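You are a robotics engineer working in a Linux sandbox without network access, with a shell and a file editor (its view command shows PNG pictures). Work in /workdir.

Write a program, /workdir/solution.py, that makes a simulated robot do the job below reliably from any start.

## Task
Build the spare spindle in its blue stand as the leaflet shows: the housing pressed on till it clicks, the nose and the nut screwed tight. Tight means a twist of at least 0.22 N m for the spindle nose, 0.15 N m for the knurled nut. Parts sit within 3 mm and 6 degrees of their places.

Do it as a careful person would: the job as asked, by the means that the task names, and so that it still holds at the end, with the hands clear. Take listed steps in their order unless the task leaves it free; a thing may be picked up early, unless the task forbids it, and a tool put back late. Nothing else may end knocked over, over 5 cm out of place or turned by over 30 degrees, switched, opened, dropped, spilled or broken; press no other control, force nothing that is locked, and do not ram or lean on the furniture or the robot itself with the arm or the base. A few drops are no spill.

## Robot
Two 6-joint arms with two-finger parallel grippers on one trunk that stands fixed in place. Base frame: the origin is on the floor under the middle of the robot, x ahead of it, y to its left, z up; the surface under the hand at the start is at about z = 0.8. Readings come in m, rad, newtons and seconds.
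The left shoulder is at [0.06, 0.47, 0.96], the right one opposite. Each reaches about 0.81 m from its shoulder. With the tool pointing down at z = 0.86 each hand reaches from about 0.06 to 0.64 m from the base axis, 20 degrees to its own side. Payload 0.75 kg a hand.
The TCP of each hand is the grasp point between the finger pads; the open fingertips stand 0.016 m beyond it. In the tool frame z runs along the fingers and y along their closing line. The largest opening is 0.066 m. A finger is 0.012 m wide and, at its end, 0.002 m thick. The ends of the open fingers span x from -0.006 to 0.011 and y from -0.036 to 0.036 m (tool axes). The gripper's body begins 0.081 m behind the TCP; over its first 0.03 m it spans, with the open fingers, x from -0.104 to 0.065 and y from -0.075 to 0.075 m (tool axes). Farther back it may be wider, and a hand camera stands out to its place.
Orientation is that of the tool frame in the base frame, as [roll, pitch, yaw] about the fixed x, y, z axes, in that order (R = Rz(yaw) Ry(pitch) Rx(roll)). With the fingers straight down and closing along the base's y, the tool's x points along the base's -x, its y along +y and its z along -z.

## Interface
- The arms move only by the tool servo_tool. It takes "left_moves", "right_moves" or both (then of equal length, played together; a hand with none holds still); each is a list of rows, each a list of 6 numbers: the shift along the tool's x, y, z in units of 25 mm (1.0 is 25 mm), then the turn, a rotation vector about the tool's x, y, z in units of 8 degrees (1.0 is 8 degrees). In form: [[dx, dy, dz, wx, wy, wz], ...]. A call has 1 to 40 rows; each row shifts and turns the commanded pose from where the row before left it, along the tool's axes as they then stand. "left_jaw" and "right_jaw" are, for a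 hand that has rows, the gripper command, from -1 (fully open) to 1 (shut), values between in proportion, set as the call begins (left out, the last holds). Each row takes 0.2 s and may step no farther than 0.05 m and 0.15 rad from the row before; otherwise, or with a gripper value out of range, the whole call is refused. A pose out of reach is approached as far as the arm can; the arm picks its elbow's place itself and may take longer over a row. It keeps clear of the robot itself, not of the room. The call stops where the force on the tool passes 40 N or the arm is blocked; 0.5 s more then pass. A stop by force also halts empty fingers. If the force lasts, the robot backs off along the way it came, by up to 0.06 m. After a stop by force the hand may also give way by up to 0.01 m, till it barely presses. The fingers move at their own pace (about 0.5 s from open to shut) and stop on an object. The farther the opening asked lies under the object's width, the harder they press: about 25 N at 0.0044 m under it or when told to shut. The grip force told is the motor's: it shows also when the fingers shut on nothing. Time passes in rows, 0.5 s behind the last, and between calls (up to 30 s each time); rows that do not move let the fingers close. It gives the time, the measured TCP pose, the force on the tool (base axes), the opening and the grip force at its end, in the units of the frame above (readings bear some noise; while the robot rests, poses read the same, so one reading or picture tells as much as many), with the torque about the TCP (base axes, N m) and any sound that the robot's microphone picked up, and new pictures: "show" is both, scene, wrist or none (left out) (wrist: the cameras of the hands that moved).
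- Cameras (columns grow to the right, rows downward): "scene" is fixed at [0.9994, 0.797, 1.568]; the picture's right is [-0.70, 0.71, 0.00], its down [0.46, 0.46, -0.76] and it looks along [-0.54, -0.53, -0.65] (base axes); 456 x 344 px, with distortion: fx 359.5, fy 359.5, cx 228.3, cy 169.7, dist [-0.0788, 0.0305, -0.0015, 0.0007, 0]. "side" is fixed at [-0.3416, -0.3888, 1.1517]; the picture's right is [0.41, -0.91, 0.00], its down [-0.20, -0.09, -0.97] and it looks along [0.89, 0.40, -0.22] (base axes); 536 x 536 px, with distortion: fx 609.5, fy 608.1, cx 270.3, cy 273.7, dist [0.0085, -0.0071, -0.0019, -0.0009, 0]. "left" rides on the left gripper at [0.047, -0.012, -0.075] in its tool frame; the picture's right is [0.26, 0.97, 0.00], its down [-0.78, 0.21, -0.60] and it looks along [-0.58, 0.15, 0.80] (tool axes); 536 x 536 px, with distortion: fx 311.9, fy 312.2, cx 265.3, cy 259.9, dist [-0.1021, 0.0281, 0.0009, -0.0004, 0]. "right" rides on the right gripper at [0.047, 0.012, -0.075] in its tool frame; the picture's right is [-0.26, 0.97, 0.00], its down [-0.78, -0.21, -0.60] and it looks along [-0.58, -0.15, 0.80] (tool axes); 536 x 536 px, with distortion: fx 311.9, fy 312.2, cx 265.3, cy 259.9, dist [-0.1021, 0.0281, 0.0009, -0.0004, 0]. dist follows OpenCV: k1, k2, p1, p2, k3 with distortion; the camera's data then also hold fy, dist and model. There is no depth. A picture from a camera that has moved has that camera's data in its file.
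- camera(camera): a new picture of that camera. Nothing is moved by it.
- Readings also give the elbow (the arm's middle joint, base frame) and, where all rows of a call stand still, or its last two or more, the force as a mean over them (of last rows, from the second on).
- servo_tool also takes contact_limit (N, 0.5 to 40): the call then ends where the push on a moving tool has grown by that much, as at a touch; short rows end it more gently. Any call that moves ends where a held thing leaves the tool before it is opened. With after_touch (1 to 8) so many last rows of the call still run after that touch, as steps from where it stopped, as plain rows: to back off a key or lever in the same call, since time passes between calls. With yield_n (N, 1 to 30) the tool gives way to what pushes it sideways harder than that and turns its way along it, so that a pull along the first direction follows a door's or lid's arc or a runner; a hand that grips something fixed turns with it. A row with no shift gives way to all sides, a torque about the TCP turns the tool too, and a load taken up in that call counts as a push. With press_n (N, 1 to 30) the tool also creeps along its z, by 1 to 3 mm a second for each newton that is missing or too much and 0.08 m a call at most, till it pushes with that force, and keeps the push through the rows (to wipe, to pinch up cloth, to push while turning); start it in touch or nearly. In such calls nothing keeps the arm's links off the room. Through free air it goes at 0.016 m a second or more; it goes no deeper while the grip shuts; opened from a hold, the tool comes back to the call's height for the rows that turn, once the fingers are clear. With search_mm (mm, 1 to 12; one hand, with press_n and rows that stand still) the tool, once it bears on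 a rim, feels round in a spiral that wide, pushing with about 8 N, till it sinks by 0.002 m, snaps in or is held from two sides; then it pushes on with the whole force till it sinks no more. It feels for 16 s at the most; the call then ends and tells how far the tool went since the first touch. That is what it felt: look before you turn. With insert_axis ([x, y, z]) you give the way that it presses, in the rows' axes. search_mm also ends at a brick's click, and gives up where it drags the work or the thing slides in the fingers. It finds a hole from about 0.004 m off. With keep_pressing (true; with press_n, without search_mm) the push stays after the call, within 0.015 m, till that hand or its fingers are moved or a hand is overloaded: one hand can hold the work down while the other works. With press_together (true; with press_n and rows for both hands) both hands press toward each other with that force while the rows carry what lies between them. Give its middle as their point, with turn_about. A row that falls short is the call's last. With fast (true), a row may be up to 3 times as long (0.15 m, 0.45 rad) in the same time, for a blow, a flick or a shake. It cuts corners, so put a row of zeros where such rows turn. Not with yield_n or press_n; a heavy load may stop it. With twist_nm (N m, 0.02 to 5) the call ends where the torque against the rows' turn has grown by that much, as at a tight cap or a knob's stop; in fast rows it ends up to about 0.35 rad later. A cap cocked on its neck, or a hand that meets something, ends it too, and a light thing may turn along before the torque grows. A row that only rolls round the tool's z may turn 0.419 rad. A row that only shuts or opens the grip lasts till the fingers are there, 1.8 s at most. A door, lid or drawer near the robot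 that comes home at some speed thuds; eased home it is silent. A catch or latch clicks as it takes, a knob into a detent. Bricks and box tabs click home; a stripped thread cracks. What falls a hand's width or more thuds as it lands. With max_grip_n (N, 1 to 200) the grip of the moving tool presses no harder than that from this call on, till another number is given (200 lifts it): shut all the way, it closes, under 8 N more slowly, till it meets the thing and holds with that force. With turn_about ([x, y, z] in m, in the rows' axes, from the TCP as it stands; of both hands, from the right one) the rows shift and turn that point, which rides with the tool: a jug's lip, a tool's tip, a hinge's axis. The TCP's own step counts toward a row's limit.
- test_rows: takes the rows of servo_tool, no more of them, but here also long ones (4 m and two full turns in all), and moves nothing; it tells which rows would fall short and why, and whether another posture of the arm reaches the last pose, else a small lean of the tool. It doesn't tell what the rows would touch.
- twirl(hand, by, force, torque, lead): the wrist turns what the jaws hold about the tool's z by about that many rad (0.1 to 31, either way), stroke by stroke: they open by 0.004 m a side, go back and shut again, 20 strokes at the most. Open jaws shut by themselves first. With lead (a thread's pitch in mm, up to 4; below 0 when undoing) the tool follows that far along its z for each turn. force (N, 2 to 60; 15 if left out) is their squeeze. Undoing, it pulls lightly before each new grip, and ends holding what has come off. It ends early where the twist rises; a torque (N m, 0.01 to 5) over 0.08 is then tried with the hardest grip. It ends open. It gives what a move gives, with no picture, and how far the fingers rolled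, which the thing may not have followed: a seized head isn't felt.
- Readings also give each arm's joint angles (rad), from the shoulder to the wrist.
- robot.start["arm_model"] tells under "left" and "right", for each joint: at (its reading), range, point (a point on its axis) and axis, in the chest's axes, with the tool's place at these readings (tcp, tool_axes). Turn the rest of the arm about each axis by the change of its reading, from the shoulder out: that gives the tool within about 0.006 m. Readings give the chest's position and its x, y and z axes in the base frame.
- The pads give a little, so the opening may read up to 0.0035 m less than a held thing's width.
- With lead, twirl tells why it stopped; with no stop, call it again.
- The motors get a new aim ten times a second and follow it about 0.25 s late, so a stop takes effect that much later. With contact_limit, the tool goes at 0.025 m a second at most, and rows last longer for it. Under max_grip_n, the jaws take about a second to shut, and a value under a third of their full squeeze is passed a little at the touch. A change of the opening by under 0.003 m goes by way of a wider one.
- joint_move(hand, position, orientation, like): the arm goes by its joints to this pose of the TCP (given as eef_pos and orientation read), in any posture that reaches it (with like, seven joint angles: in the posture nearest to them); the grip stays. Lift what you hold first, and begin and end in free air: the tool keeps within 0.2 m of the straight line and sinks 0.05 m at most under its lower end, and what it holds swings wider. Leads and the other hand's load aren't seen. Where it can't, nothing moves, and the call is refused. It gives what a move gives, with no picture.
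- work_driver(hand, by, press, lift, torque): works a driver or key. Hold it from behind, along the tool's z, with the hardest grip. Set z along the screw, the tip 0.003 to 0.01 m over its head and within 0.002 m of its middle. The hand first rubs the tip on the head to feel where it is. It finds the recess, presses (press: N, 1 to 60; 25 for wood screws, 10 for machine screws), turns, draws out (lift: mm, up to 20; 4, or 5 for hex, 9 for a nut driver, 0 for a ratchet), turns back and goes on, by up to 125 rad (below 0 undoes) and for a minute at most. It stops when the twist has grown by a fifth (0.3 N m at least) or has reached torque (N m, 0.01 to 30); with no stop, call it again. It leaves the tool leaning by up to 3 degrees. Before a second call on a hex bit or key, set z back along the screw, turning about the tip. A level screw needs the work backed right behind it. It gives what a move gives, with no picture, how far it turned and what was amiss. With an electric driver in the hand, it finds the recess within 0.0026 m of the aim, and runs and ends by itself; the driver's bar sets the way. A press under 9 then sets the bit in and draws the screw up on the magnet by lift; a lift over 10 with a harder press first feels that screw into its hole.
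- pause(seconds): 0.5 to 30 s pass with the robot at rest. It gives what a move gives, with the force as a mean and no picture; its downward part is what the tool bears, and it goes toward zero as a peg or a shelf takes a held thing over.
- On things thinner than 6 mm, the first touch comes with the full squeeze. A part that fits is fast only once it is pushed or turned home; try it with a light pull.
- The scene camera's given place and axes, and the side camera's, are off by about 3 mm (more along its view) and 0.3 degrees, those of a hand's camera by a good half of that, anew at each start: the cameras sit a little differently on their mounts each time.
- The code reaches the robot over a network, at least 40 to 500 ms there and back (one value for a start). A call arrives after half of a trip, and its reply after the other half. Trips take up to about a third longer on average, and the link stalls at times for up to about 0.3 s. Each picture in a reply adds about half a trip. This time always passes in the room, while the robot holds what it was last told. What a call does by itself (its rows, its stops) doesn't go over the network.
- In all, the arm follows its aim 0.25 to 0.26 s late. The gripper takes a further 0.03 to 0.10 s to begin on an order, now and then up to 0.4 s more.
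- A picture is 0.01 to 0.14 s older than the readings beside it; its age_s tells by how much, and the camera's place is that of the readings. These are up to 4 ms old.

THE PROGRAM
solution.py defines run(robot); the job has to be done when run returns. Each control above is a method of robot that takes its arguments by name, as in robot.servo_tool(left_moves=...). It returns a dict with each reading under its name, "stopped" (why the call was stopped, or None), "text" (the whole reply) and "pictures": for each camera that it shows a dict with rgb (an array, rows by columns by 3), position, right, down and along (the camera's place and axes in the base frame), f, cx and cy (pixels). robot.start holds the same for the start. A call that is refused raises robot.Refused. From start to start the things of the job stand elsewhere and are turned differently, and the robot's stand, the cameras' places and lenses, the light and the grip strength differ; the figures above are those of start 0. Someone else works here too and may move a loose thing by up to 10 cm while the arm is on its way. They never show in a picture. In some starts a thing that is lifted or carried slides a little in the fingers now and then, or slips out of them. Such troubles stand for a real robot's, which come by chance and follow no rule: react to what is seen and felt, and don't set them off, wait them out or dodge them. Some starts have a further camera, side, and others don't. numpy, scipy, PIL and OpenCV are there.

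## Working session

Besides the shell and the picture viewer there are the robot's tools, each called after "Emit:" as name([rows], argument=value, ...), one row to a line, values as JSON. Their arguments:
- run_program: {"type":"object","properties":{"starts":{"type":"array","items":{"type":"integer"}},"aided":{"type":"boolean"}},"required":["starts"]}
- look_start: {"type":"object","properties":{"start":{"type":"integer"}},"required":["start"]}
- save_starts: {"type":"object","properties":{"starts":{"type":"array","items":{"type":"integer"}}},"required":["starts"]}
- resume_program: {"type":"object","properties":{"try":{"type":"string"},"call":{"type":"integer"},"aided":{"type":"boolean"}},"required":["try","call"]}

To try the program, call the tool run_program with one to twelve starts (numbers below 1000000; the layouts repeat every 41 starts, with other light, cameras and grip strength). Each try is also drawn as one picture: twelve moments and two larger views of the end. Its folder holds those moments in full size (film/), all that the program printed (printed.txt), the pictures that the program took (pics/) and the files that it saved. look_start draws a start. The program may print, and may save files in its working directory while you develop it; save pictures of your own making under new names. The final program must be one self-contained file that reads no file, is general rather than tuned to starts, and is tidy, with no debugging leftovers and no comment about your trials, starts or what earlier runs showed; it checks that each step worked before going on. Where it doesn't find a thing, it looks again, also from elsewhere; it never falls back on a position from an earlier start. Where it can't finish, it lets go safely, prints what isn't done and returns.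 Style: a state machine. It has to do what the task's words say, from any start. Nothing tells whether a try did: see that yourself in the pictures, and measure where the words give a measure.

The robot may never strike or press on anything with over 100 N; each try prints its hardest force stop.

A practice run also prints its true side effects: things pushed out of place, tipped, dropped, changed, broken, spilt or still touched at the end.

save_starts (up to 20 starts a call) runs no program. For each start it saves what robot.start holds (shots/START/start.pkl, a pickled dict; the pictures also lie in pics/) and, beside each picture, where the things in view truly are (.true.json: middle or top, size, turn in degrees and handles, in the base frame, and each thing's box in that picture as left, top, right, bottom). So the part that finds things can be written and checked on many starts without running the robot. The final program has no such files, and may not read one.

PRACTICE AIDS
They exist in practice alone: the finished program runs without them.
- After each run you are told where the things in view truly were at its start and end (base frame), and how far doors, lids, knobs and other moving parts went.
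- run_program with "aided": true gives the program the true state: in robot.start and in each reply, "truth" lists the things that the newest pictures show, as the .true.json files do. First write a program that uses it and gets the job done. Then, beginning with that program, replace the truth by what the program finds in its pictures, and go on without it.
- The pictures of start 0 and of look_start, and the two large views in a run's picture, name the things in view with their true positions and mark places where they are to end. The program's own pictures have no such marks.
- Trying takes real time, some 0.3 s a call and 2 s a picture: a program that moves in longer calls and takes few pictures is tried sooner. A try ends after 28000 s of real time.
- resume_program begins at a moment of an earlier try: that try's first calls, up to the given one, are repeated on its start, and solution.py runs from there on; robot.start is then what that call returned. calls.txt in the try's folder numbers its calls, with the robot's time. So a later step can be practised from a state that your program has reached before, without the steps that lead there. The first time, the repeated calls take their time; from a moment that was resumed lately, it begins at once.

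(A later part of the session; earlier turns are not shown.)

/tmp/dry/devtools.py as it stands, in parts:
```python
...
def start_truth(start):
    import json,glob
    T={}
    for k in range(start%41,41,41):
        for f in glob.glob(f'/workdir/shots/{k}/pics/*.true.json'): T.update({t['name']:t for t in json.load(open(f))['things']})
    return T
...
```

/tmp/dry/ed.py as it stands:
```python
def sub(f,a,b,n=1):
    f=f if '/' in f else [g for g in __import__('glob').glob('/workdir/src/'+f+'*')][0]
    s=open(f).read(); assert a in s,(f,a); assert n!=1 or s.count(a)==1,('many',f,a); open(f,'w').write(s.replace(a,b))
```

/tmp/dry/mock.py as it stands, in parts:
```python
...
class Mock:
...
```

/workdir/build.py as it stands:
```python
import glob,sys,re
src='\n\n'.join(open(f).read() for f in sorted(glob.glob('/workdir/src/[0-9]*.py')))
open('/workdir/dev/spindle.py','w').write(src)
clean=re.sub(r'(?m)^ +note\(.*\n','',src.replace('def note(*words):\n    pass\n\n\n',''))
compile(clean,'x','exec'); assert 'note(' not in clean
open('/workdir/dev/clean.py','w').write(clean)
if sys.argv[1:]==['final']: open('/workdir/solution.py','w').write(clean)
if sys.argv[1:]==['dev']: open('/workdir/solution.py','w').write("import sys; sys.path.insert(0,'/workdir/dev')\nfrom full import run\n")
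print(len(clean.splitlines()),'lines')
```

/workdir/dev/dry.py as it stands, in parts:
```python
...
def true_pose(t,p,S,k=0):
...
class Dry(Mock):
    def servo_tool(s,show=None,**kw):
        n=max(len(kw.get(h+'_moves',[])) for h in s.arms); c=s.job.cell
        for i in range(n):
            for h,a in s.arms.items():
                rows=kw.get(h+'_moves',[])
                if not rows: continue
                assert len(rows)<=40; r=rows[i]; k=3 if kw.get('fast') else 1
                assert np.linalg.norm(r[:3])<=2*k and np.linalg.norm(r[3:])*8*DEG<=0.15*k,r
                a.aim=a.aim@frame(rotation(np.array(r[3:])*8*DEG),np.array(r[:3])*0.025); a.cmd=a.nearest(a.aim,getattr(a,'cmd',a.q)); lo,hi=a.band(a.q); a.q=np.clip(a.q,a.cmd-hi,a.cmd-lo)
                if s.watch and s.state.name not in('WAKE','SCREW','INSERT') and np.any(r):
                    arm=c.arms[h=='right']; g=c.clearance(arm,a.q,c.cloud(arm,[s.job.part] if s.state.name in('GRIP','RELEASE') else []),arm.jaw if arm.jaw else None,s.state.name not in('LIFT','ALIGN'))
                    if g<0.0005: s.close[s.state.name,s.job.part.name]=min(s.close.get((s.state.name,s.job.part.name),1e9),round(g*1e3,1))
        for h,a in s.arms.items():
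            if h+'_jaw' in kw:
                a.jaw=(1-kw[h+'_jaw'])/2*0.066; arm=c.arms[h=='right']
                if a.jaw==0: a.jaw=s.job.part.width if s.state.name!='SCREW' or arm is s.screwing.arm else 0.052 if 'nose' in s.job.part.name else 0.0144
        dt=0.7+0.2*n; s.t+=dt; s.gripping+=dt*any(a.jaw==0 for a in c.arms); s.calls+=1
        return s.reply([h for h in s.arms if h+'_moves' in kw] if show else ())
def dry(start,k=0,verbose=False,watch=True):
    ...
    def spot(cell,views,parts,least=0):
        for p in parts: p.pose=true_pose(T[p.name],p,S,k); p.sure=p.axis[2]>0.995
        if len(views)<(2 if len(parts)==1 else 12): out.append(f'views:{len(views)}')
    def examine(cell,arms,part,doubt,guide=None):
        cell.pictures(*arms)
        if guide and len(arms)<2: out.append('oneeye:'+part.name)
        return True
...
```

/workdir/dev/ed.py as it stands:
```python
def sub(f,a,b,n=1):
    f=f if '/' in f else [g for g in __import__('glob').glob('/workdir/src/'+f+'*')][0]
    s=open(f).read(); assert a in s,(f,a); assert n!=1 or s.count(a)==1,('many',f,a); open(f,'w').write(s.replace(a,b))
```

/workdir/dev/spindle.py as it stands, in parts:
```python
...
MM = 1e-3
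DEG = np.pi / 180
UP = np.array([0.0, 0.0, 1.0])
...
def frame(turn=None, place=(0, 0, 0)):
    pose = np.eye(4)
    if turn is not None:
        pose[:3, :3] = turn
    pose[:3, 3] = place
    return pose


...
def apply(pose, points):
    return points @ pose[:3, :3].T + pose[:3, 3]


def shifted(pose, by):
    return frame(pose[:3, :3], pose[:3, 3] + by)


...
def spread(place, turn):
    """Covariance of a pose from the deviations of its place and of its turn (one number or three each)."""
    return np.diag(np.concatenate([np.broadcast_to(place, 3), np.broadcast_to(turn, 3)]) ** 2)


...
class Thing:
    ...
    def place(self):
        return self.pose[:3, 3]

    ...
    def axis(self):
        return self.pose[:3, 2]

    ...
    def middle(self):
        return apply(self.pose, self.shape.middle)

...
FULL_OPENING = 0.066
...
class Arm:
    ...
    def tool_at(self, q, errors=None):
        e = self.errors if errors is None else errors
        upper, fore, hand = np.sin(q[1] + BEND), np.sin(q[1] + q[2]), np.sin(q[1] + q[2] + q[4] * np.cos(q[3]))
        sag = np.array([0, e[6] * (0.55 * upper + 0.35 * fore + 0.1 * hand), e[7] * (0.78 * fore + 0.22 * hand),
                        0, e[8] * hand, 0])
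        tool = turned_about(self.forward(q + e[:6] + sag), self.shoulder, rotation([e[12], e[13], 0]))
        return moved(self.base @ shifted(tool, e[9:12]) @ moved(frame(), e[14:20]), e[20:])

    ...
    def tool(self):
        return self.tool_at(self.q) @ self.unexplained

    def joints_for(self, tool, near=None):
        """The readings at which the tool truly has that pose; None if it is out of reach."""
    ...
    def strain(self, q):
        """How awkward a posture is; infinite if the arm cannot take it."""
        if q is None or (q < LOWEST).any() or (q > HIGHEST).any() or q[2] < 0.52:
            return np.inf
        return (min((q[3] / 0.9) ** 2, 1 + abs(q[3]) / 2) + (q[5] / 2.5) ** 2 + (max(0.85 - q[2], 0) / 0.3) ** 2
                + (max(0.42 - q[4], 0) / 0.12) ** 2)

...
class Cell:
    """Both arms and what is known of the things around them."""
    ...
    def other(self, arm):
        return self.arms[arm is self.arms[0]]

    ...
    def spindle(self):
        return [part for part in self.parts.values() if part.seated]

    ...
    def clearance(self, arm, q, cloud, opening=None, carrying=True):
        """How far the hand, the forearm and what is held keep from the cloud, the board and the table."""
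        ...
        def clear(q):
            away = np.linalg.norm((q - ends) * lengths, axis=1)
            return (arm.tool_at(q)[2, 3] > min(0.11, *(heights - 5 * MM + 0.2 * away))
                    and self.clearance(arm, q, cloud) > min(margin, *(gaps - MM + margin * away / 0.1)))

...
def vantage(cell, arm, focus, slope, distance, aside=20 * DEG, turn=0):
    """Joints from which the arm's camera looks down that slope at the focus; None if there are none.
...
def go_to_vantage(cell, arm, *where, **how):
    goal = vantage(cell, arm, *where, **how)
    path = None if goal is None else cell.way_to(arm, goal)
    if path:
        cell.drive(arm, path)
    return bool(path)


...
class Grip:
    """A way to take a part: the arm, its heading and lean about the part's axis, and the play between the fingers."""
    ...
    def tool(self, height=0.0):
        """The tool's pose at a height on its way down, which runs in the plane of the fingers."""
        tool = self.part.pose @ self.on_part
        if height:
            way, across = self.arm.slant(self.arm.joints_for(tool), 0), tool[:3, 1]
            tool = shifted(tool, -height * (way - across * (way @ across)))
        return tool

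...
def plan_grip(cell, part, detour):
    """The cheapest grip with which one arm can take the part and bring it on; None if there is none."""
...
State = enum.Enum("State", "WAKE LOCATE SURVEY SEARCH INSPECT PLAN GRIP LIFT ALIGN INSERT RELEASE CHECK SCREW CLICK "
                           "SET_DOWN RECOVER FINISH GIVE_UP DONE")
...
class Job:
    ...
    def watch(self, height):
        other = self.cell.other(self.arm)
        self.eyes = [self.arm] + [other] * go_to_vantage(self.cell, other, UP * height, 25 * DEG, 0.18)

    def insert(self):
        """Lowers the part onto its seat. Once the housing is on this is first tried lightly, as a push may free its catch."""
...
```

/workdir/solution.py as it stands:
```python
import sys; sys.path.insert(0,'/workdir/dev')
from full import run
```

```bash
cd /workdir; sed -i "s/s.state.name not in('LIFT','ALIGN'))/s.state.name not in('LIFT','ALIGN','RELEASE'))/" dev/dry.py; cat dev/mock.py | head -40; cat > dev/t56.py <<'E'
from dry import *
def setup(start,name):
    r=Mock(start); T=start_truth(start); S=np.r_[T['spindle build stand']['centre'][:2],0.81]; cell=Cell(r); done=True
    for a in cell.arms: a.base=frame(None,-S); a.q=a.parked.copy(); a.unexplained=frame()
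    for n,p in cell.parts.items():
        done&=n!=name
        if done: p.pose=frame(None,UP*p.seat); p.seated=True
        else: p.pose=true_pose(T[n],p,S)
    return cell,cell.parts[name]
if __name__=='__main__':
    cell,part=setup(22,'dust ring')
    for p in cell.parts.values():
        if not p.seated: print(p.name,(p.middle*1e3).round())
    for arm in cell.arms:
        cloud=cell.cloud(arm,[part],cell.other(arm).parked)+(0,0,0,MM)
        for lean in (5,12,20,27.5,35,50,65,-12,-20,-35):
            o=''
            for h in range(-180,180,10):
                g=Grip(part,arm,h*DEG,lean*DEG,9*MM); q=arm.joints_for(g.tool())
                if arm.strain(q)<np.inf:
                    try: gap=g.gap(cell,cloud)
                    except Exception: continue
                    if gap>-6*MM and gap!=0: o+=f' {h}:{gap*1e3:.0f}/{arm.strain(q):.1f}'
            print(arm.side,lean,o)
E
cd dev; python t56.py
```

```text
"""kinematic stand-in for the robot, to catch crashes before a real run"""
from devtools import *
import tempfile
class Refused(Exception): pass
class Mock:
    Refused=Refused
    def __init__(s,start):
        s.start=pickle.load(open(f'/workdir/shots/{start}/start.pkl','rb')); s.arms={h:Arm(h,s.start) for h in('left','right')}; s.t=0
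        for a in s.arms.values(): a.aim=a.forward(a.q)
        s.mount={h:inverse(a.aim)@camera_pose(s.start['pictures'][h]) for h,a in s.arms.items()}
    def reply(s,cams=()):
        r=dict(stopped=None,text='',time_s=s.t,pictures={})
        for h,a in s.arms.items():
            T=a.forward(a.q); j=np.zeros(7); j[[0,1,3,4,5,6]]=a.q*np.array([-a.sign,1,1,-a.sign,1,-a.sign])
            r.update({h+'_eef_pos':T[:3,3],h+'_orientation':Rotation.from_matrix(T[:3,:3]).as_euler('xyz'),h+'_joint angles':j,h+'_gripper_width':a.jaw,h+'_force':np.zeros(3),h+'_torque':np.zeros(3),h+'_grip_force':0})
            if h in cams:
                C=T@s.mount[h]; r['pictures'][h]={**s.start['pictures'][h],'position':C[:3,3],'right':C[:3,0],'down':C[:3,1],'along':C[:3,2]}
                if s.t>1.5: r['pictures'][h]['rgb']=np.zeros((536,536,3),np.uint8)
        return r
    def servo_tool(s,show=None,**kw):
        for h,a in s.arms.items():
            rows=kw.get(h+'_moves',[]); assert len(rows)<=40
            for r in rows:
                assert np.linalg.norm(r[:3])<=2 and np.linalg.norm(r[3:])*8*DEG<=0.15,r
                a.aim=a.aim@frame(rotation(np.array(r[3:])*8*DEG),np.array(r[:3])*0.025); a.cmd=a.nearest(a.aim,getattr(a,'cmd',a.q)); lo,hi=a.band(a.q); a.q=np.clip(a.q,a.cmd-hi,a.cmd-lo)
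            if h+'_jaw' in kw: a.jaw=(1-kw[h+'_jaw'])/2*0.066
        s.t+=0.7+0.2*max(len(kw.get(h+'_moves',[])) for h in s.arms)
        return s.reply([h for h in s.arms if h+'_moves' in kw] if show else ())
    def pause(s,seconds): s.t+=seconds; return s.reply()
    def camera(s,camera): return {}
if __name__=='__main__':
    import runpy
    d=f'/tmp/mock_start{sys.argv[1]}'; os.makedirs(d,exist_ok=True); os.chdir(d); Dev.save=lambda *a:None
    runpy.run_path('/workdir/solution.py')['run'](Mock(int(sys.argv[1])))
dust ring [ 84. -23.   4.]
brass collet [ -47. -217.    9.]
long trimming burr [  90. -220.   25.]
knurled nut [-151. -132.    2.]
left 5 
left 12 
left 20 
left 27.5 
left 35 
left 50 
left 65 
left -12 
left -20 
left -35  80:-5/1.1
right 5 
right 12  110:-4/0.8
right 20  100:-3/0.3 110:-2/0.5 120:-1/1.1
right 27.5  120:-5/1.0
right 35 
right 50 
right 65 
right -12  -80:-4/0.8 -70:-3/1.0 -60:-3/1.6
right -20  -80:-6/0.8 -70:-4/0.7
right -35 
```

View /workdir/shots/22/pics/000_scene.png

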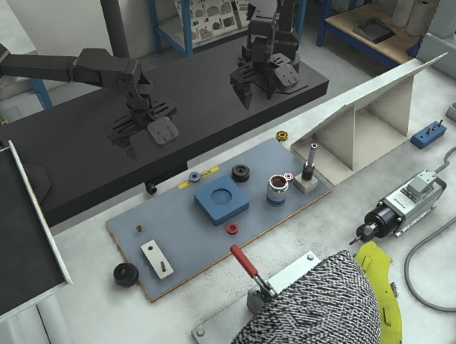

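```bash
cd /workdir; cat > dev/t57.py <<'E'
from t56 import *
def f(start):
    out=''
    for name in list(PROFILES)[3:]:
        cell,part=setup(start,name)
        if np.hypot(*part.middle[:2])>0.14: continue
        res=[]; spindle.note=lambda w,*a:res.append(a); t=time.process_time(); g=plan_grip(cell,part,4)
        if res[0][1]>1.2: out+=f' | {name} {(part.middle[:2]*1e3).round()} {res[0][1:]} {time.process_time()-t:.0f}s'
    return f'{start}{out}'
if __name__=='__main__':
    from multiprocessing import Pool
    for l in Pool(2).imap(f,range(41)):
        if '|' in l: print(l,flush=True)
E
cd dev; time python t57.py
```

```text
3 | spindle nose [  19. -125.] (np.float64(2.25), 'right', 50, 66) 0s
4 | dust ring [-38. -83.] (np.float64(1.79), 'right', 20, 42) 2s
12 | large bearing [-134.   31.] (np.float64(1.48), 'right', 42, 45) 1s
13 | brass collet [ 79. -23.] (np.float64(2.3), 'right', 28, 26) 2s
19 | cooling fan [-132.   19.] (np.float64(1.42), 'left', 42, 52) 1s
22 | dust ring [ 84. -23.] (inf,) 8s
24 | knurled nut [  28. -123.] (np.float64(2.33), 'right', 50, 39) 1s
31 | motor housing [ 60. 125.] (np.float64(2.07), 'left', 50, 66) 1s
real	0m27.029s
user	0m50.772s
sys	0m0.491s
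```

```bash
cd /workdir; python - <<'E'
import sys; sys.path.insert(0,'dev')
from ed import sub
sub('70','''def take(cell, grip):''','''def hemmed_in(cell, part):
    """Tells if there will be no grip on the part any more, once those before it stand on the spindle."""
    if np.hypot(*part.middle[:2]) > 0.14:
        return False
    poses = {earlier: earlier.pose for earlier in itertools.takewhile(lambda other: other is not part, cell.parts.values())}
    for earlier in poses:
        earlier.pose = frame(None, UP * earlier.seat)
    grip = plan_grip(cell, part, 4)
    for earlier, pose in poses.items():
        earlier.pose = pose
    return grip is None or grip.opening < min(FULL_OPENING, part.width + 9 * MM)


def take(cell, grip):''')
sub('90','''        self.views, self.eyes = [], []
        return State.CHECK if''','''        self.views, self.eyes = [], []
        if not cell.spindle() and not self.only_moving:
            self.to_do[:0] = [part for part in self.to_do[4:] if part not in missing and hemmed_in(cell, part)]
        return State.CHECK if''')
sub('90','''    @property
    def detour(self):''','''    @property
    def only_moving(self):
        """A part that the growing spindle would hem in is listed twice: first it is only moved to a free spot."""
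        return self.part in self.to_do[1:]

    @property
    def detour(self):''')
sub('90','''        examine(cell, [self.arm], part, spread(1.5 * MM, 3 * DEG))
        return State.ALIGN''','''        examine(cell, [self.arm], part, spread(1.5 * MM, 3 * DEG))
        return State.SET_DOWN if self.only_moving else State.ALIGN''')
sub('90','''        print(f"The {part.name} is in place.")
        self.to_do.pop(0)
        self.visits.clear()
        self.chosen, self.tight = None, False
        return State.PLAN if self.to_do else State.FINISH
''','''        print(f"The {part.name} is in place.")
        return self.next_part()

    def next_part(self):
        self.to_do.pop(0)
        self.visits.clear()
        self.chosen, self.tight = None, False
        return State.PLAN if self.to_do else State.FINISH
''')
sub('90','''        self.part.sure = False
        return State.PLAN

    def recover''','''        self.part.sure = False
        return self.next_part() if self.only_moving else State.PLAN

    def recover''')
sub('90','''    print("Not done: " + ", ".join(part.name for part in job.to_do) + "." if job.to_do else "The spindle is built.")''',
'''    left = [name for name, part in job.cell.parts.items() if part in job.to_do]
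    print("Not done: " + ", ".join(left) + "." if left else "The spindle is built.")''')
E
python build.py dev; cat > dev/t58.py <<'E'
from t56 import *
for dx,dy in ((3,0),(-3,0),(0,3),(0,-3),(-3,3)):
    cell,part=setup(13,'brass collet'); part.pose=shifted(part.pose,np.array([dx,dy,0])*MM); spindle.note=lambda w,*a:print(dx,dy,a); plan_grip(cell,part,4)
E
cd dev; python t58.py; python dry.py 22 17
```

```text
2206 lines
3 0 ('brass collet', np.float64(1.42), 'right', 20, 26)
-3 0 ('brass collet', np.float64(1.8), 'right', 28, 26)
0 3 ('brass collet', np.float64(2.31), 'right', 20, 26)
0 -3 ('brass collet', np.float64(2.31), 'right', 28, 26)
-3 3 ('brass collet', np.float64(1.86), 'right', 28, 26)
22: left 4 sim 611 grip 243 cpu 115 ring:inf r17/112/90 dust ring PLAN: there is no way to grip the dust ring {('SET_DOWN', 'dust ring'): np.float64(-1.1), ('RELEASE', 'small bearing'): np.float64(0.5), ('LIFT', 'cooling fan'): np.float64(0.2)}
17: left 0 sim 905 grip 368 cpu 65 l38/98/90 l46/90/100 {('RELEASE', 'cooling fan'): np.float64(-8.5), ('ALIGN', 'dust ring'): np.float64(0.1), ('RELEASE', 'dust ring'): np.float64(-4.7), ('RELEASE', 'brass collet'): np.float64(0.5)}
```

```bash
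cd /workdir; python - <<'E'
import sys; sys.path.insert(0,'dev')
from ed import sub
f='/workdir/dev/dry.py'
sub(f,"for p in parts: p.pose=true_pose(T[p.name],p,S,k); p.sure=p.axis[2]>0.995","for p in parts: p.pose=true_pose(T[p.name],p,S,k) if p.pose is None or len(parts)>1 else p.pose; p.sure=p.axis[2]>0.995")
sub(f,"                    if g<0.0005:","                    if os.environ.get('DBG') and s.state.name=='RELEASE' and s.job.part.name in os.environ['DBG']: T=arm.tool_at(a.q); print(s.job.part.name,(apply(T,PINCH)*1e3).round(1),T[:3,2].round(2),round(g*1e3,1),arm.jaw)\n                    if g<0.0005:")
E
cd dev; DBG="cooling fan,dust ring" python dry.py 17 22 | cut -c1-300
```

```text
17: left 0 sim 905 grip 368 cpu 70 l38/98/90 l46/90/100 {('RELEASE', 'cooling fan'): np.float64(-8.5), ('ALIGN', 'dust ring'): np.float64(0.1), ('RELEASE', 'dust ring'): np.float64(-4.7), ('RELEASE', 'brass collet'): np.float64(0.5)}
cooling fan [  1.8   0.2 124.8] [ 0.45 -0.37 -0.82] -8.3 0
cooling fan [  1.8   0.2 125.3] [ 0.45 -0.37 -0.82] -8.5 0.054
cooling fan [ -0.7   2.4 129. ] [ 0.45 -0.37 -0.82] -7.9 0.054
cooling fan [ -3.3   4.8 132.3] [ 0.45 -0.37 -0.82] -6.9 0.054
cooling fan [ -3.3   4.8 132.3] [ 0.45 -0.37 -0.81] -6.9 0.054
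cooling fan [ -5.9   7.2 135.4] [ 0.45 -0.37 -0.82] -4.8 0.054
cooling fan [ -8.5   9.6 138.8] [ 0.45 -0.37 -0.82] -3.9 0.054
cooling fan [ -8.7   9.3 138.8] [ 0.45 -0.37 -0.81] -3.8 0.054
cooling fan [-11.5  11.5 141.9] [ 0.45 -0.37 -0.82] -1.2 0.054
cooling fan [-14.3  13.7 145.3] [ 0.45 -0.37 -0.82] 0.6 0.054
cooling fan [-14.3  13.7 145.3] [ 0.45 -0.37 -0.82] 0.6 0.054
cooling fan [-17.   15.9 148.4] [ 0.45 -0.37 -0.82] 2.5 0.054
cooling fan [-19.8  18.2 151.8] [ 0.45 -0.37 -0.82] 6.6 0.054
cooling fan [-19.8  18.2 151.8] [ 0.45 -0.37 -0.82] 6.6 0.054
cooling fan [-22.5  20.3 155. ] [ 0.45 -0.37 -0.81] 7.9 0.054
cooling fan [-25.2  22.4 158.5] [ 0.45 -0.37 -0.81] 11.2 0.054
cooling fan [-25.2  22.4 158.5] [ 0.45 -0.37 -0.81] 11.2 0.054
cooling fan [-27.8  24.5 161.7] [ 0.45 -0.37 -0.81] 13.5 0.054
cooling fan [-30.4  26.6 165.2] [ 0.45 -0.37 -0.81] 16.8 0.054
cooling fan [-30.8  26.9 164.9] [ 0.45 -0.37 -0.81] 16.9 0.054
cooling fan [-33.5  29.1 168. ] [ 0.45 -0.37 -0.81] 20.0 0.054
cooling fan [-36.3  31.3 171.4] [ 0.45 -0.37 -0.81] 22.5 0.054
dust ring [ -0.2   0.1 153.7] [ 0.49  0.58 -0.64] -4.7 0
dust ring [ -0.2   0.1 153.7] [ 0.49  0.58 -0.64] -4.7 0.0442
dust ring [ -1.8  -1.4 156.1] [ 0.49  0.59 -0.64] -2.9 0.0442
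dust ring [ -3.5  -3.  158.4] [ 0.49  0.59 -0.64] -0.5 0.0442
dust ring [ -5.   -4.9 160.7] [ 0.49  0.59 -0.64] -0.1 0.0442
dust ring [ -4.3  -5.5 160.7] [ 0.5   0.58 -0.64] 0.5 0.0442
dust ring [ -5.8  -7.3 162.6] [ 0.5   0.58 -0.64] 1.6 0.0442
dust ring [ -7.3  -9.1 164.9] [ 0.5   0.58 -0.64] 2.8 0.0442
dust ring [ -8.9 -10.9 167.2] [ 0.5   0.58 -0.64] 5.0 0.0442
dust ring [ -8.9 -10.9 167.2] [ 0.5   0.58 -0.64] 5.0 0.0442
dust ring [-10.4 -12.7 169.1] [ 0.5   0.58 -0.64] 5.3 0.0442
dust ring [-11.9 -14.4 171.4] [ 0.5   0.58 -0.64] 6.8 0.0442
dust ring [-13.4 -16.3 173.7] [ 0.5   0.58 -0.64] 8.6 0.0442
dust ring [-13.4 -16.3 173.7] [ 0.5   0.58 -0.64] 8.6 0.0442
dust ring [-15.7 -18.9 176.7] [ 0.5   0.58 -0.64] 11.1 0.0442
dust ring [-18.  -21.6 180.1] [ 0.5   0.58 -0.64] 13.7 0.0442
dust ring [-18.  -21.6 180.1] [ 0.5   0.58 -0.64] 13.7 0.0442
dust ring [-20.2 -24.3 183.2] [ 0.5   0.58 -0.64] 15.0 0.0442
dust ring [-22.5 -27.  186.7] [ 0.5   0.58 -0.64] 16.9 0.0442
dust ring [-22.5 -27.  186.7] [ 0.5   0.58 -0.64] 16.9 0.0442
dust ring [-24.8 -29.6 189.8] [ 0.5   0.58 -0.64] 19.5 0.0442
dust ring [-27.1 -32.3 193.2] [ 0.5   0.58 -0.64] 22.1 0.0442
dust ring [-27.1 -32.3 193.2] [ 0.5   0.58 -0.64] 22.1 0.0442
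dust ring [-29.3 -34.9 196.4] [ 0.5   0.58 -0.64] 24.7 0.0442
dust ring [-31.5 -37.6 200. ] [ 0.5   0.59 -0.64] 26.8 0.0442
cooling fan [ -0.7   0.2 125. ] [ 0.24 -0.4  -0.89] 2.6 0
cooling fan [ -0.7   0.2 125. ] [ 0.24 -0.4  -0.89] 4.5 0.054
cooling fan [ -2.6   2.8 128.3] [ 0.24 -0.4  -0.89] 7.2 0.054
cooling fan [ -4.7   5.7 131.7] [ 0.24 -0.4  -0.89] 9.6 0.054
cooling fan [ -4.2   6.1 131.6] [ 0.24 -0.4  -0.89] 10.1 0.054
cooling fan [ -5.9   9.2 134.8] [ 0.24 -0.4  -0.89] 13.3 0.054
cooling fan [ -7.7  12.3 138.1] [ 0.24 -0.4  -0.89] 16.6 0.054
cooling fan [ -7.9  12.2 138.1] [ 0.24 -0.4  -0.89] 16.4 0.054
cooling fan [ -9.7  15.2 141.3] [ 0.24 -0.4  -0.89] 19.0 0.054
cooling fan [-11.5  18.3 144.6] [ 0.24 -0.4  -0.89] 19.7 0.054
cooling fan [-11.5  18.3 144.6] [ 0.24 -0.4  -0.89] 19.7 0.054
cooling fan [-13.3  21.3 147.8] [ 0.24 -0.4  -0.89] 20.3 0.054
cooling fan [-15.1  24.4 151.2] [ 0.24 -0.4  -0.89] 22.5 0.054
cooling fan [-15.1  24.4 151.1] [ 0.24 -0.4  -0.89] 22.5 0.054
cooling fan [-16.9  27.4 154.3] [ 0.24 -0.4  -0.89] 25.2 0.054
cooling fan [-18.7  30.5 157.7] [ 0.24 -0.4  -0.89] 27.7 0.054
cooling fan [-18.7  30.5 157.7] [ 0.24 -0.4  -0.89] 27.7 0.054
cooling fan [-20.5  33.5 160.8] [ 0.24 -0.4  -0.89] 30.4 0.054
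cooling fan [-22.3  36.6 164.2] [ 0.24 -0.4  -0.89] 33.6 0.054
cooling fan [-22.3  36.6 164.2] [ 0.24 -0.4  -0.89] 33.6 0.054
cooling fan [-24.1  39.6 167.3] [ 0.24 -0.4  -0.89] 37.1 0.054
cooling fan [-25.9  42.7 170.7] [ 0.24 -0.4  -0.89] 40.7 0.054
dust ring [ -0.2   0.1 153.7] [ 0.29 -0.5  -0.82] 5.9 0
dust ring [ -0.2   0.1 155. ] [ 0.29 -0.5  -0.82] 6.0 0.0442
dust ring [ -1.8   2.7 158.8] [ 0.29 -0.5  -0.82] 9.1 0.0442
dust ring [ -3.5   5.8 162.2] [ 0.29 -0.5  -0.82] 12.5 0.0442
dust ring [ -3.4   5.9 162.2] [ 0.29 -0.5  -0.82] 12.5 0.0442
dust ring [ -5.2   9.  165.3] [ 0.29 -0.5  -0.82] 14.4 0.0442
dust ring [ -7.   12.1 168.6] [ 0.29 -0.5  -0.82] 14.7 0.0442
dust ring [ -7.   12.  168.6] [ 0.29 -0.5  -0.82] 14.7 0.0442
dust ring [ -8.8  15.1 171.8] [ 0.29 -0.5  -0.82] 15.7 0.0442
dust ring [-10.5  18.2 175.1] [ 0.29 -0.5  -0.82] 18.1 0.0442
dust ring [-10.5  18.2 175.1] [ 0.29 -0.5  -0.82] 18.1 0.0442
dust ring [-12.3  21.3 178.2] [ 0.29 -0.5  -0.82] 21.4 0.0442
dust ring [-14.1  24.4 181.6] [ 0.29 -0.5  -0.82] 24.8 0.0442
dust ring [-14.1  24.4 181.6] [ 0.29 -0.5  -0.82] 24.8 0.0442
dust ring [-15.8  27.5 184.7] [ 0.29 -0.5  -0.82] 28.1 0.0442
dust ring [-17.6  30.6 188.1] [ 0.29 -0.5  -0.82] 31.4 0.0442
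dust ring [-17.6  30.6 188.1] [ 0.29 -0.5  -0.82] 31.4 0.0442
dust ring [-19.4  33.6 191.2] [ 0.29 -0.5  -0.82] 34.7 0.0442
dust ring [-21.2  36.8 194.6] [ 0.29 -0.5  -0.82] 38.0 0.0442
dust ring [-21.2  36.8 194.6] [ 0.29 -0.5  -0.82] 38.0 0.0442
dust ring [-22.9  39.8 197.7] [ 0.29 -0.5  -0.82] 41.3 0.0442
dust ring [-24.7  42.9 201.1] [ 0.29 -0.5  -0.82] 44.7 0.0442
22: left 0 sim 917 grip 404 cpu 88 ring:inf r17/112/90 nut:5.66,right,-72,39 nut:5.02,right,-65,39 r17/105/90 {('SET_DOWN', 'dust ring'): np.float64(-1.1), ('RELEASE', 'small bearing'): np.float64(0.5), ('LIFT', 'cooling fan'): np.float64(0.2), ('SET_DOWN', 'knurled nut'): np.float64(-0.9)}
```

```bash
cd /workdir/dev; cat > t59.py <<'E'
from dry import *
old=Job.release
def release(s):
    c,a=s.cell,s.arm; o=c.other(a); cl=c.cloud(a,[s.part]); n=len(o.cloud(o.q,o.opening))
    print(s.part.name,a.side,'things',round(c.clearance(a,a.q,cl[:-n],None,False)*1e3,1),'other',round(c.clearance(a,a.q,cl[-n:],None,False)*1e3,1)); return old(s)
Job.release=release
dry(17,0,False,False)
E
python t59.py
```

```text
rear cover left things 5.7 other 12.0
small bearing left things 4.4 other 10.9
rotor left things 33.4 other 12.5
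motor housing left things 10.8 other 19.5
cooling fan left things 2.6 other -8.3
large bearing right things 6.1 other 5.3
spindle nose right things 6.9 other 7.8
dust ring right things 5.0 other -4.7
brass collet right things 2.6 other 0.5
long trimming burr right things 20.8 other 6.5
knurled nut left things 4.0 other 2.3
```

```bash
cd /workdir; python - <<'E'
import sys; sys.path.insert(0,'dev')
from ed import sub
sub('68','''def vantage(cell, arm, focus, slope, distance, aside=20 * DEG, turn=0):''','''def vantage(cell, arm, focus, slope, distance, aside=20 * DEG, turn=0, reserved=()):''')
sub('68','''beyond that between.
    """''','''beyond that between.
    `reserved` are further clouds to keep clear of.
    """''')
sub('68','''turn * arm.sign, cell.cloud(arm), []''','''turn * arm.sign, np.vstack([cell.cloud(arm), *reserved]), []''')
sub('68','''key=lambda option: option[0])[:60]:''','''key=lambda option: option[0])[:120]:''')
sub('90','''        self.watch(part.entry + 5 * MM)
''','''        other, path = cell.other(arm), [shifted(tool, UP * z) for z in np.linspace(0, part.landing - part.entry, 4)]
        reserved = [arm.cloud(arm.joints_for(pose, arm.q), part.width + 16 * MM) for pose in path]
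        self.eyes = [arm] + [other] * go_to_vantage(cell, other, UP * (part.entry + 5 * MM), 25 * DEG, 0.18, reserved=reserved)
''')
sub('90','''    def watch(self, height):
        other = self.cell.other(self.arm)
        self.eyes = [self.arm] + [other] * go_to_vantage(self.cell, other, UP * height, 25 * DEG, 0.18)

''','')
E
python build.py dev; cd dev; python t59.py; rm -f cfg.txt; python dry.py 1 4 | cut -c1-400
```

```text
2205 lines
rear cover left things 5.7 other 12.0
small bearing left things 4.4 other 25.3
rotor left things 33.4 other 12.5
motor housing left things 10.8 other 38.2
cooling fan left things 2.6 other 14.2
large bearing right things 4.8 other 25.7
spindle nose right things 7.0 other 23.7
dust ring right things 5.0 other 16.1
brass collet right things 2.6 other 19.8
long trimming burr right things 20.8 other 19.1
knurled nut left things 3.5 other 12.4
1: left 0 sim 891 grip 387 cpu 79 bearing:6.94,left,42,30 r17/112/90 collet:10.15,right,88,21 collet:7.68,right,-72,26 r17/105/90 {('GRIP', 'small bearing'): np.float64(0.5), ('RELEASE', 'small bearing'): np.float64(0.1), ('GRIP', 'brass collet'): np.float64(-1.8), ('SET_DOWN', 'brass collet'): np.float64(-1.0)}
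4: left 0 sim 858 grip 361 cpu 72 bearing:4.73,right,-58,39 oneeye:small bearing r17/120/90 r17/135/90 {('RELEASE', 'small bearing'): np.float64(-0.8)}
```

Emit:
run_program(starts=[42,127,95,63])

```text
start 42: the program ran to its end; ended at 1528 s after 670 calls; force stops 0; side effects: none; picture: runs/048_start42/film.png
truly, at the start (base frame, m): rear cover middle [0.294, -0.126, 0.823], turned 50.0 degrees; small bearing middle [0.42, 0.235, 0.816], turned 82.0 degrees; rotor middle [0.475, 0.215, 0.89], turned -90.0 degrees; cooling fan middle [0.31, 0.171, 0.815], turned 92.0 degrees; large bearing middle [0.282, 0.015, 0.816], turned 177.0 degrees; dust ring middle [0.285, -0.266, 0.814], turned -29.0 degrees; brass collet middle [0.357, -0.306, 0.806], turned -49.0 degrees; long trimming burr middle [0.485, -0.23, 0.835], turned -90.0 degrees; motor housing middle [0.425, 0.156, 0.847], turned 11.0 degrees; spindle nose middle [0.397, -0.149, 0.828], turned -118.0 degrees; knurled nut middle [0.392, 0.077, 0.821], turned 30.0 degrees; spindle build stand middle [0.395, -0.01, 0.826], turned -90.0 degrees; spindle kit board middle [0.4, -0.01, 0.82], turned -90.0 degrees; toggle clamp lever middle [0.629, -0.097, 0.917], turned to -0.0 degrees (shut 0.0, open 62.0); spindle leaflet middle [0.4, 0.532, 0.933], turned -90.0 degrees; carbon offcut middle [0.715, -0.279, 0.911], turned -90.0 degrees
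truly, at the end (base frame, m): rear cover middle [0.396, -0.009, 0.848], turned 70.0 degrees; small bearing middle [0.396, -0.009, 0.861], turned -46.0 degrees; rotor middle [0.396, -0.009, 0.917], turned -75.0 degrees; cooling fan middle [0.396, -0.009, 0.932], turned 160.0 degrees; large bearing middle [0.396, -0.009, 0.943], turned 96.0 degrees; dust ring middle [0.396, -0.009, 0.961], turned -15.0 degrees; long trimming burr middle [0.396, -0.009, 1.01], turned 46.0 degrees; motor housing middle [0.396, -0.009, 0.893], turned -2.0 degrees; spindle nose middle [0.396, -0.009, 0.938], turned -102.0 degrees; knurled nut middle [0.396, -0.009, 0.995], turned 88.0 degrees; spindle build stand middle [0.395, -0.01, 0.826], turned -90.0 degrees; spindle leaflet middle [0.4, 0.532, 0.933], turned -90.0 degrees; spindle kit board middle [0.4, -0.01, 0.82], turned -90.0 degrees
truly, parts that move: toggle clamp lever turns from 0 (shut) to 62 (open) degrees: -0 at the start, -0 to -0 on the way, -0 at the end; toggle clamp arm turns from -1 (shut) to 100 (open) degrees: 0 at the start, 0 to 0 on the way, 0 at the end
The spindle nose took a twist of 0.29 N m
GRIP: the right arm has no clear way
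SCREW: a hand lost its grip while the knurled nut was turned
SCREW: the right hand did not get hold of the rotor
The knurled nut took a twist of 0.20 N m
CLICK: the right arm has no clear way
CLICK: the right arm has no clear way
CLICK: the right arm has no clear way
CLICK: the right arm has no clear way
left: 1 sim 1528 real 2114 calls 670

start 127: the program ran to its end; ended at 1418 s after 621 calls; force stops 0; side effects: none; picture: runs/048_start127/film.png
truly, at the start (base frame, m): rear cover middle [0.277, 0.139, 0.823], turned -131.0 degrees; small bearing middle [0.257, -0.118, 0.813], turned -89.0 degrees; rotor middle [0.475, 0.115, 0.89], turned -90.0 degrees; cooling fan middle [0.323, 0.027, 0.815], turned -81.0 degrees; large bearing middle [0.386, -0.42, 0.806], turned -132.0 degrees; dust ring middle [0.357, -0.193, 0.814], turned 98.0 degrees; brass collet middle [0.452, -0.397, 0.809], turned 12.0 degrees; long trimming burr middle [0.485, -0.33, 0.835], turned -90.0 degrees; motor housing middle [0.411, 0.009, 0.847], turned -26.0 degrees; spindle nose middle [0.26, -0.379, 0.824], turned -151.0 degrees; knurled nut middle [0.244, -0.311, 0.811], turned 18.0 degrees; spindle build stand middle [0.395, -0.11, 0.826], turned -90.0 degrees; spindle kit board middle [0.4, -0.11, 0.82], turned -90.0 degrees; toggle clamp lever middle [0.629, -0.197, 0.917], turned to -0.0 degrees (shut 0.0, open 62.0); black router burr middle [0.69, 0.081, 0.85], turned 0.0 degrees
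truly, at the end (base frame, m): rear cover middle [0.395, -0.109, 0.848], turned -150.0 degrees; small bearing middle [0.395, -0.109, 0.861], turned -91.0 degrees; rotor middle [0.395, -0.109, 0.917], turned -108.0 degrees; cooling fan middle [0.395, -0.109, 0.932], turned -23.0 degrees; large bearing middle [0.395, -0.109, 0.943], turned -101.0 degrees; dust ring middle [0.395, -0.109, 0.96], turned 81.0 degrees; brass collet middle [0.396, -0.109, 0.994], turned -136.0 degrees; long trimming burr middle [0.396, -0.109, 1.01], turned 4.0 degrees; motor housing middle [0.395, -0.109, 0.892], turned -26.0 degrees; spindle nose middle [0.395, -0.109, 0.937], turned 139.0 degrees; knurled nut middle [0.395, -0.109, 0.995], turned -49.0 degrees; spindle leaflet middle [0.395, 0.427, 0.933], turned -88.0 degrees; spindle build stand middle [0.395, -0.109, 0.826], turned -90.0 degrees; spindle kit board middle [0.4, -0.109, 0.82], turned -90.0 degrees
truly, parts that move: toggle clamp lever turns from 0 (shut) to 62 (open) degrees: -0 at the start, -0 to -0 on the way, -0 at the end; toggle clamp arm turns from -1 (shut) to 100 (open) degrees: 0 at the start, 0 to 0 on the way, 0 at the end
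GRIP: the motor housing is not where it was
ALIGN: the right arm was stopped: stopped in row 6 (right hand): the arm was blocked; the commanded pose is now the measured one
ALIGN: the right arm was stopped: stopped in row 6 (right hand): the arm was blocked; the commanded pose is now the measured one
GRIP: the right arm has no clear way
GRIP: the right arm has no clear way
GRIP: the right arm has no clear way
The spindle nose took a twist of 0.29 N m
The knurled nut took a twist of 0.22 N m
left: 0 sim 1418 real 1867 calls 621

start 95: the program ran to its end; ended at 1410 s after 640 calls; force stops 0; side effects: none; picture: runs/048_start95/film.png
truly, at the start (base frame, m): rear cover middle [0.372, 0.006, 0.823], turned -42.0 degrees; small bearing middle [0.314, -0.127, 0.813], turned -21.0 degrees; rotor middle [0.525, 0.065, 0.89], turned -90.0 degrees; cooling fan middle [0.451, 0.07, 0.815], turned -58.0 degrees; large bearing middle [0.327, -0.206, 0.816], turned 95.0 degrees; dust ring middle [0.524, -0.307, 0.814], turned -51.0 degrees; brass collet middle [0.524, -0.183, 0.819], turned -42.0 degrees; long trimming burr middle [0.535, -0.38, 0.835], turned -90.0 degrees; motor housing middle [0.473, -0.006, 0.847], turned -19.0 degrees; spindle nose middle [0.454, -0.272, 0.828], turned 72.0 degrees; knurled nut middle [0.504, -0.466, 0.812], turned -52.0 degrees; spindle build stand middle [0.445, -0.16, 0.826], turned -90.0 degrees; spindle kit board middle [0.45, -0.16, 0.82], turned -90.0 degrees; toggle clamp lever middle [0.679, -0.247, 0.917], turned to -0.0 degrees (shut 0.0, open 62.0); spindle leaflet middle [0.45, 0.398, 0.933], turned -85.0 degrees; collet nut middle [0.74, 0.058, 0.85], turned 0.0 degrees
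truly, at the end (base frame, m): rear cover middle [0.446, -0.16, 0.848], turned -68.0 degrees; small bearing middle [0.446, -0.16, 0.861], turned 74.0 degrees; rotor middle [0.446, -0.16, 0.917], turned -60.0 degrees; cooling fan middle [0.446, -0.16, 0.932], turned -47.0 degrees; large bearing middle [0.446, -0.16, 0.943], turned 85.0 degrees; dust ring middle [0.446, -0.16, 0.961], turned -26.0 degrees; long trimming burr middle [0.445, -0.16, 1.01], turned -35.0 degrees; motor housing middle [0.446, -0.16, 0.893], turned -33.0 degrees; spindle nose middle [0.446, -0.16, 0.938], turned 78.0 degrees; knurled nut middle [0.446, -0.16, 0.999], turned 103.0 degrees; spindle leaflet middle [0.45, 0.398, 0.933], turned -85.0 degrees; spindle build stand middle [0.445, -0.16, 0.826], turned -90.0 degrees; spindle kit board middle [0.45, -0.16, 0.82], turned -90.0 degrees
truly, parts that move: toggle clamp lever turns from 0 (shut) to 62 (open) degrees: -0 at the start, -0 to -0 on the way, -0 at the end; toggle clamp arm turns from -1 (shut) to 100 (open) degrees: 0 at the start, 0 to 0 on the way, 0 at the end
The spindle nose took a twist of 0.29 N m
SCREW: a hand lost its grip while the knurled nut was turned
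SCREW: the right arm was stopped: stopped in row 14 (left hand): the held thing left the tool; the commanded pose is now the measured one
SCREW: the left hand did not get hold of the rotor
SCREW: the left hand did not get hold of the rotor
left: 1 sim 1410 real 1624 calls 640

start 63: the program ran to its end; ended at 1616 s after 690 calls; force stops 0; side effects: none; picture: runs/048_start63/film.png
truly, at the start (base frame, m): rear cover middle [0.344, 0.09, 0.823], turned 2.0 degrees; small bearing middle [0.43, 0.193, 0.816], turned -69.0 degrees; rotor middle [0.475, 0.215, 0.89], turned -90.0 degrees; cooling fan middle [0.281, 0.298, 0.805], turned 101.0 degrees; large bearing middle [0.28, -0.023, 0.816], turned -74.0 degrees; dust ring middle [0.479, -0.033, 0.814], turned 92.0 degrees; brass collet middle [0.348, -0.227, 0.819], turned -20.0 degrees; long trimming burr middle [0.485, -0.23, 0.835], turned -90.0 degrees; motor housing middle [0.466, 0.119, 0.847], turned -135.0 degrees; spindle nose middle [0.444, -0.31, 0.824], turned -63.0 degrees; knurled nut middle [0.244, -0.142, 0.812], turned -83.0 degrees; spindle build stand middle [0.395, -0.01, 0.826], turned -90.0 degrees; spindle kit board middle [0.4, -0.01, 0.82], turned -90.0 degrees; toggle clamp lever middle [0.629, -0.097, 0.917], turned to -0.0 degrees (shut 0.0, open 62.0)
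truly, at the end (base frame, m): rear cover middle [0.395, -0.011, 0.848], turned -23.0 degrees; small bearing middle [0.395, -0.011, 0.861], turned 174.0 degrees; rotor middle [0.395, -0.011, 0.917], turned 96.0 degrees; cooling fan middle [0.395, -0.011, 0.932], turned -70.0 degrees; large bearing middle [0.395, -0.011, 0.943], turned -158.0 degrees; dust ring middle [0.395, -0.011, 0.96], turned 125.0 degrees; long trimming burr middle [0.395, -0.012, 1.01], turned -129.0 degrees; motor housing middle [0.395, -0.011, 0.892], turned -149.0 degrees; spindle nose middle [0.395, -0.011, 0.937], turned 78.0 degrees; knurled nut middle [0.395, -0.011, 0.995], turned -64.0 degrees; spindle leaflet middle [0.425, 0.5, 0.933], turned -90.0 degrees; spindle build stand middle [0.395, -0.01, 0.826], turned -90.0 degrees; spindle kit board middle [0.4, -0.01, 0.82], turned -90.0 degrees
truly, parts that move: toggle clamp lever turns from 0 (shut) to 62 (open) degrees: -0 at the start, -0 to -0 on the way, -0 at the end; toggle clamp arm turns from -1 (shut) to 100 (open) degrees: 0 at the start, 0 to 0 on the way, 0 at the end
The spindle nose took a twist of 0.29 N m
GRIP: the knurled nut is not where it was
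The knurled nut took a twist of 0.24 N m
The knurled nut took a twist of 0.19 N m
left: 0 sim 1616 real 2198 calls 690
```

```bash
cd /workdir; cat > dev/st.sh <<'E'
#!/bin/bash
# states of a run, one line for each part
grep -E "==|PRINT" runs/$1/notes.txt | awk '{ if ($2=="==") { n=$4; if ($5 !~ /^t=/) n=$5; if ($6 !~ /^(t=|real|cpu)/) n=$6; if (n!=p) printf "\n%s %s:", n, $(NF-2); p=n; printf " %s%s", $3, $1 } else if ($0 !~ /in place/) printf " !!" } END {print ""}' | sed 's/\[\([0-9]*\)\]/@\1/g; s/INSERT@[0-9]* RELEASE@[0-9]* CHECK@[0-9]*/irc/g; s/PLAN@[0-9]* GRIP@[0-9]* LIFT@[0-9]* ALIGN/pgla/g'
E
chmod +x dev/st.sh; for s in 42 127 95 63; do echo "--- $s"; dev/st.sh 048_start$s; done
```

```text
--- 42

cover t=0: WAKE@0 LOCATE@1 SURVEY@1 pgla@38 irc
bearing t=156: pgla@71 irc
rotor t=227: pgla@105 irc
housing t=295: pgla@142 irc
fan t=371: pgla@191 irc
bearing t=436: pgla@228 irc
nose t=492: pgla@261 irc SCREW@285 !! CHECK@342
ring t=690: PLAN@343 GRIP@343 !! RECOVER@344 pgla@359 irc
collet t=770: PLAN@379 INSPECT@379 pgla@395 SET_DOWN@395 PLAN@405 INSPECT@405 pgla@420 irc
burr t=901: pgla@451 irc
nut t=965: pgla@483 irc SCREW@504 !! RECOVER@581 CHECK@587 SCREW@591 !! RECOVER@604 CHECK@607 SCREW@611 !! CHECK@647 CLICK@648 !! RECOVER@649 CHECK@652 CLICK@656 !! RECOVER@657 CHECK@657 CLICK@660 !! RECOVER@661 CHECK@661 CLICK@664 !! RECOVER@665 CHECK@665 CLICK@668 GIVE_UP@668
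--- 127

cover t=0: WAKE@0 LOCATE@2 SURVEY@2 pgla@39 irc
bearing t=162: PLAN@61 INSPECT@61 pgla@78 irc
rotor t=247: pgla@109 irc
housing t=326: PLAN@132 GRIP@132 !! RECOVER@137 SEARCH@137 pgla@154 !! RECOVER@155 LIFT@155 ALIGN@157 !! RECOVER@158 LIFT@158 ALIGN@160 irc
fan t=466: pgla@207 irc
bearing t=534: pgla@243 irc
nose t=608: PLAN@268 INSPECT@268 PLAN@273 GRIP@273 !! RECOVER@273 PLAN@273 GRIP@273 !! RECOVER@273 PLAN@273 GRIP@273 !! RECOVER@273 pgla@285 INSERT@296 LIFT@305 ALIGN@311 irc SCREW@340 !! CHECK@401
ring t=922: pgla@415 irc
collet t=998: PLAN@436 INSPECT@436 pgla@452 irc
burr t=1070: pgla@482 irc
nut t=1128: pgla@514 irc SCREW@537 !! CHECK@617
real=1854 t=1395: FINISH@618
--- 95

cover t=0: WAKE@0 LOCATE@2 SURVEY@2 pgla@39 irc
bearing t=156: PLAN@62 INSPECT@62 pgla@79 irc
rotor t=242: pgla@114 irc
housing t=322: pgla@151 irc
fan t=410: pgla@199 irc
bearing t=482: pgla@236 irc
nose t=544: pgla@270 irc SCREW@294 !! CHECK@355
ring t=752: pgla@370 irc
collet t=831: PLAN@392 INSPECT@392 pgla@408 irc
burr t=911: pgla@441 irc
nut t=970: PLAN@460 INSPECT@460 pgla@477 SET_DOWN@477 PLAN@487 INSPECT@487 pgla@502 irc SCREW@532 !! RECOVER@554 CHECK@560 SCREW@565 !! RECOVER@587 CHECK@593 SCREW@597 !! RECOVER@610 CHECK@613 SCREW@617 !! RECOVER@630 CHECK@633 SCREW@637 GIVE_UP@637
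--- 63

cover t=0: WAKE@0 LOCATE@1 SURVEY@1
ring t=78: PLAN@26 GRIP@26 LIFT@35 SET_DOWN@37
cover t=151: pgla@58 irc
bearing t=212: pgla@92 irc
rotor t=286: pgla@125 irc
housing t=366: pgla@162 irc
fan t=452: pgla@211 irc
bearing t=534: pgla@249 irc
nose t=598: PLAN@271 INSPECT@271 pgla@287 irc SCREW@313 !! CHECK@374
ring t=837: PLAN@375 INSPECT@375 pgla@393 irc
collet t=933: pgla@426 irc
burr t=995: pgla@457 irc
nut t=1062: PLAN@480 INSPECT@480 pgla@496 SET_DOWN@496 PLAN@506 INSPECT@506 PLAN@510 GRIP@510 !! RECOVER@514 SEARCH@514 PLAN@520 INSPECT@520 pgla@535 irc SCREW@557 !! CHECK@584 SCREW@585 !! CHECK@685
real=2186 t=1591: FINISH@686
```

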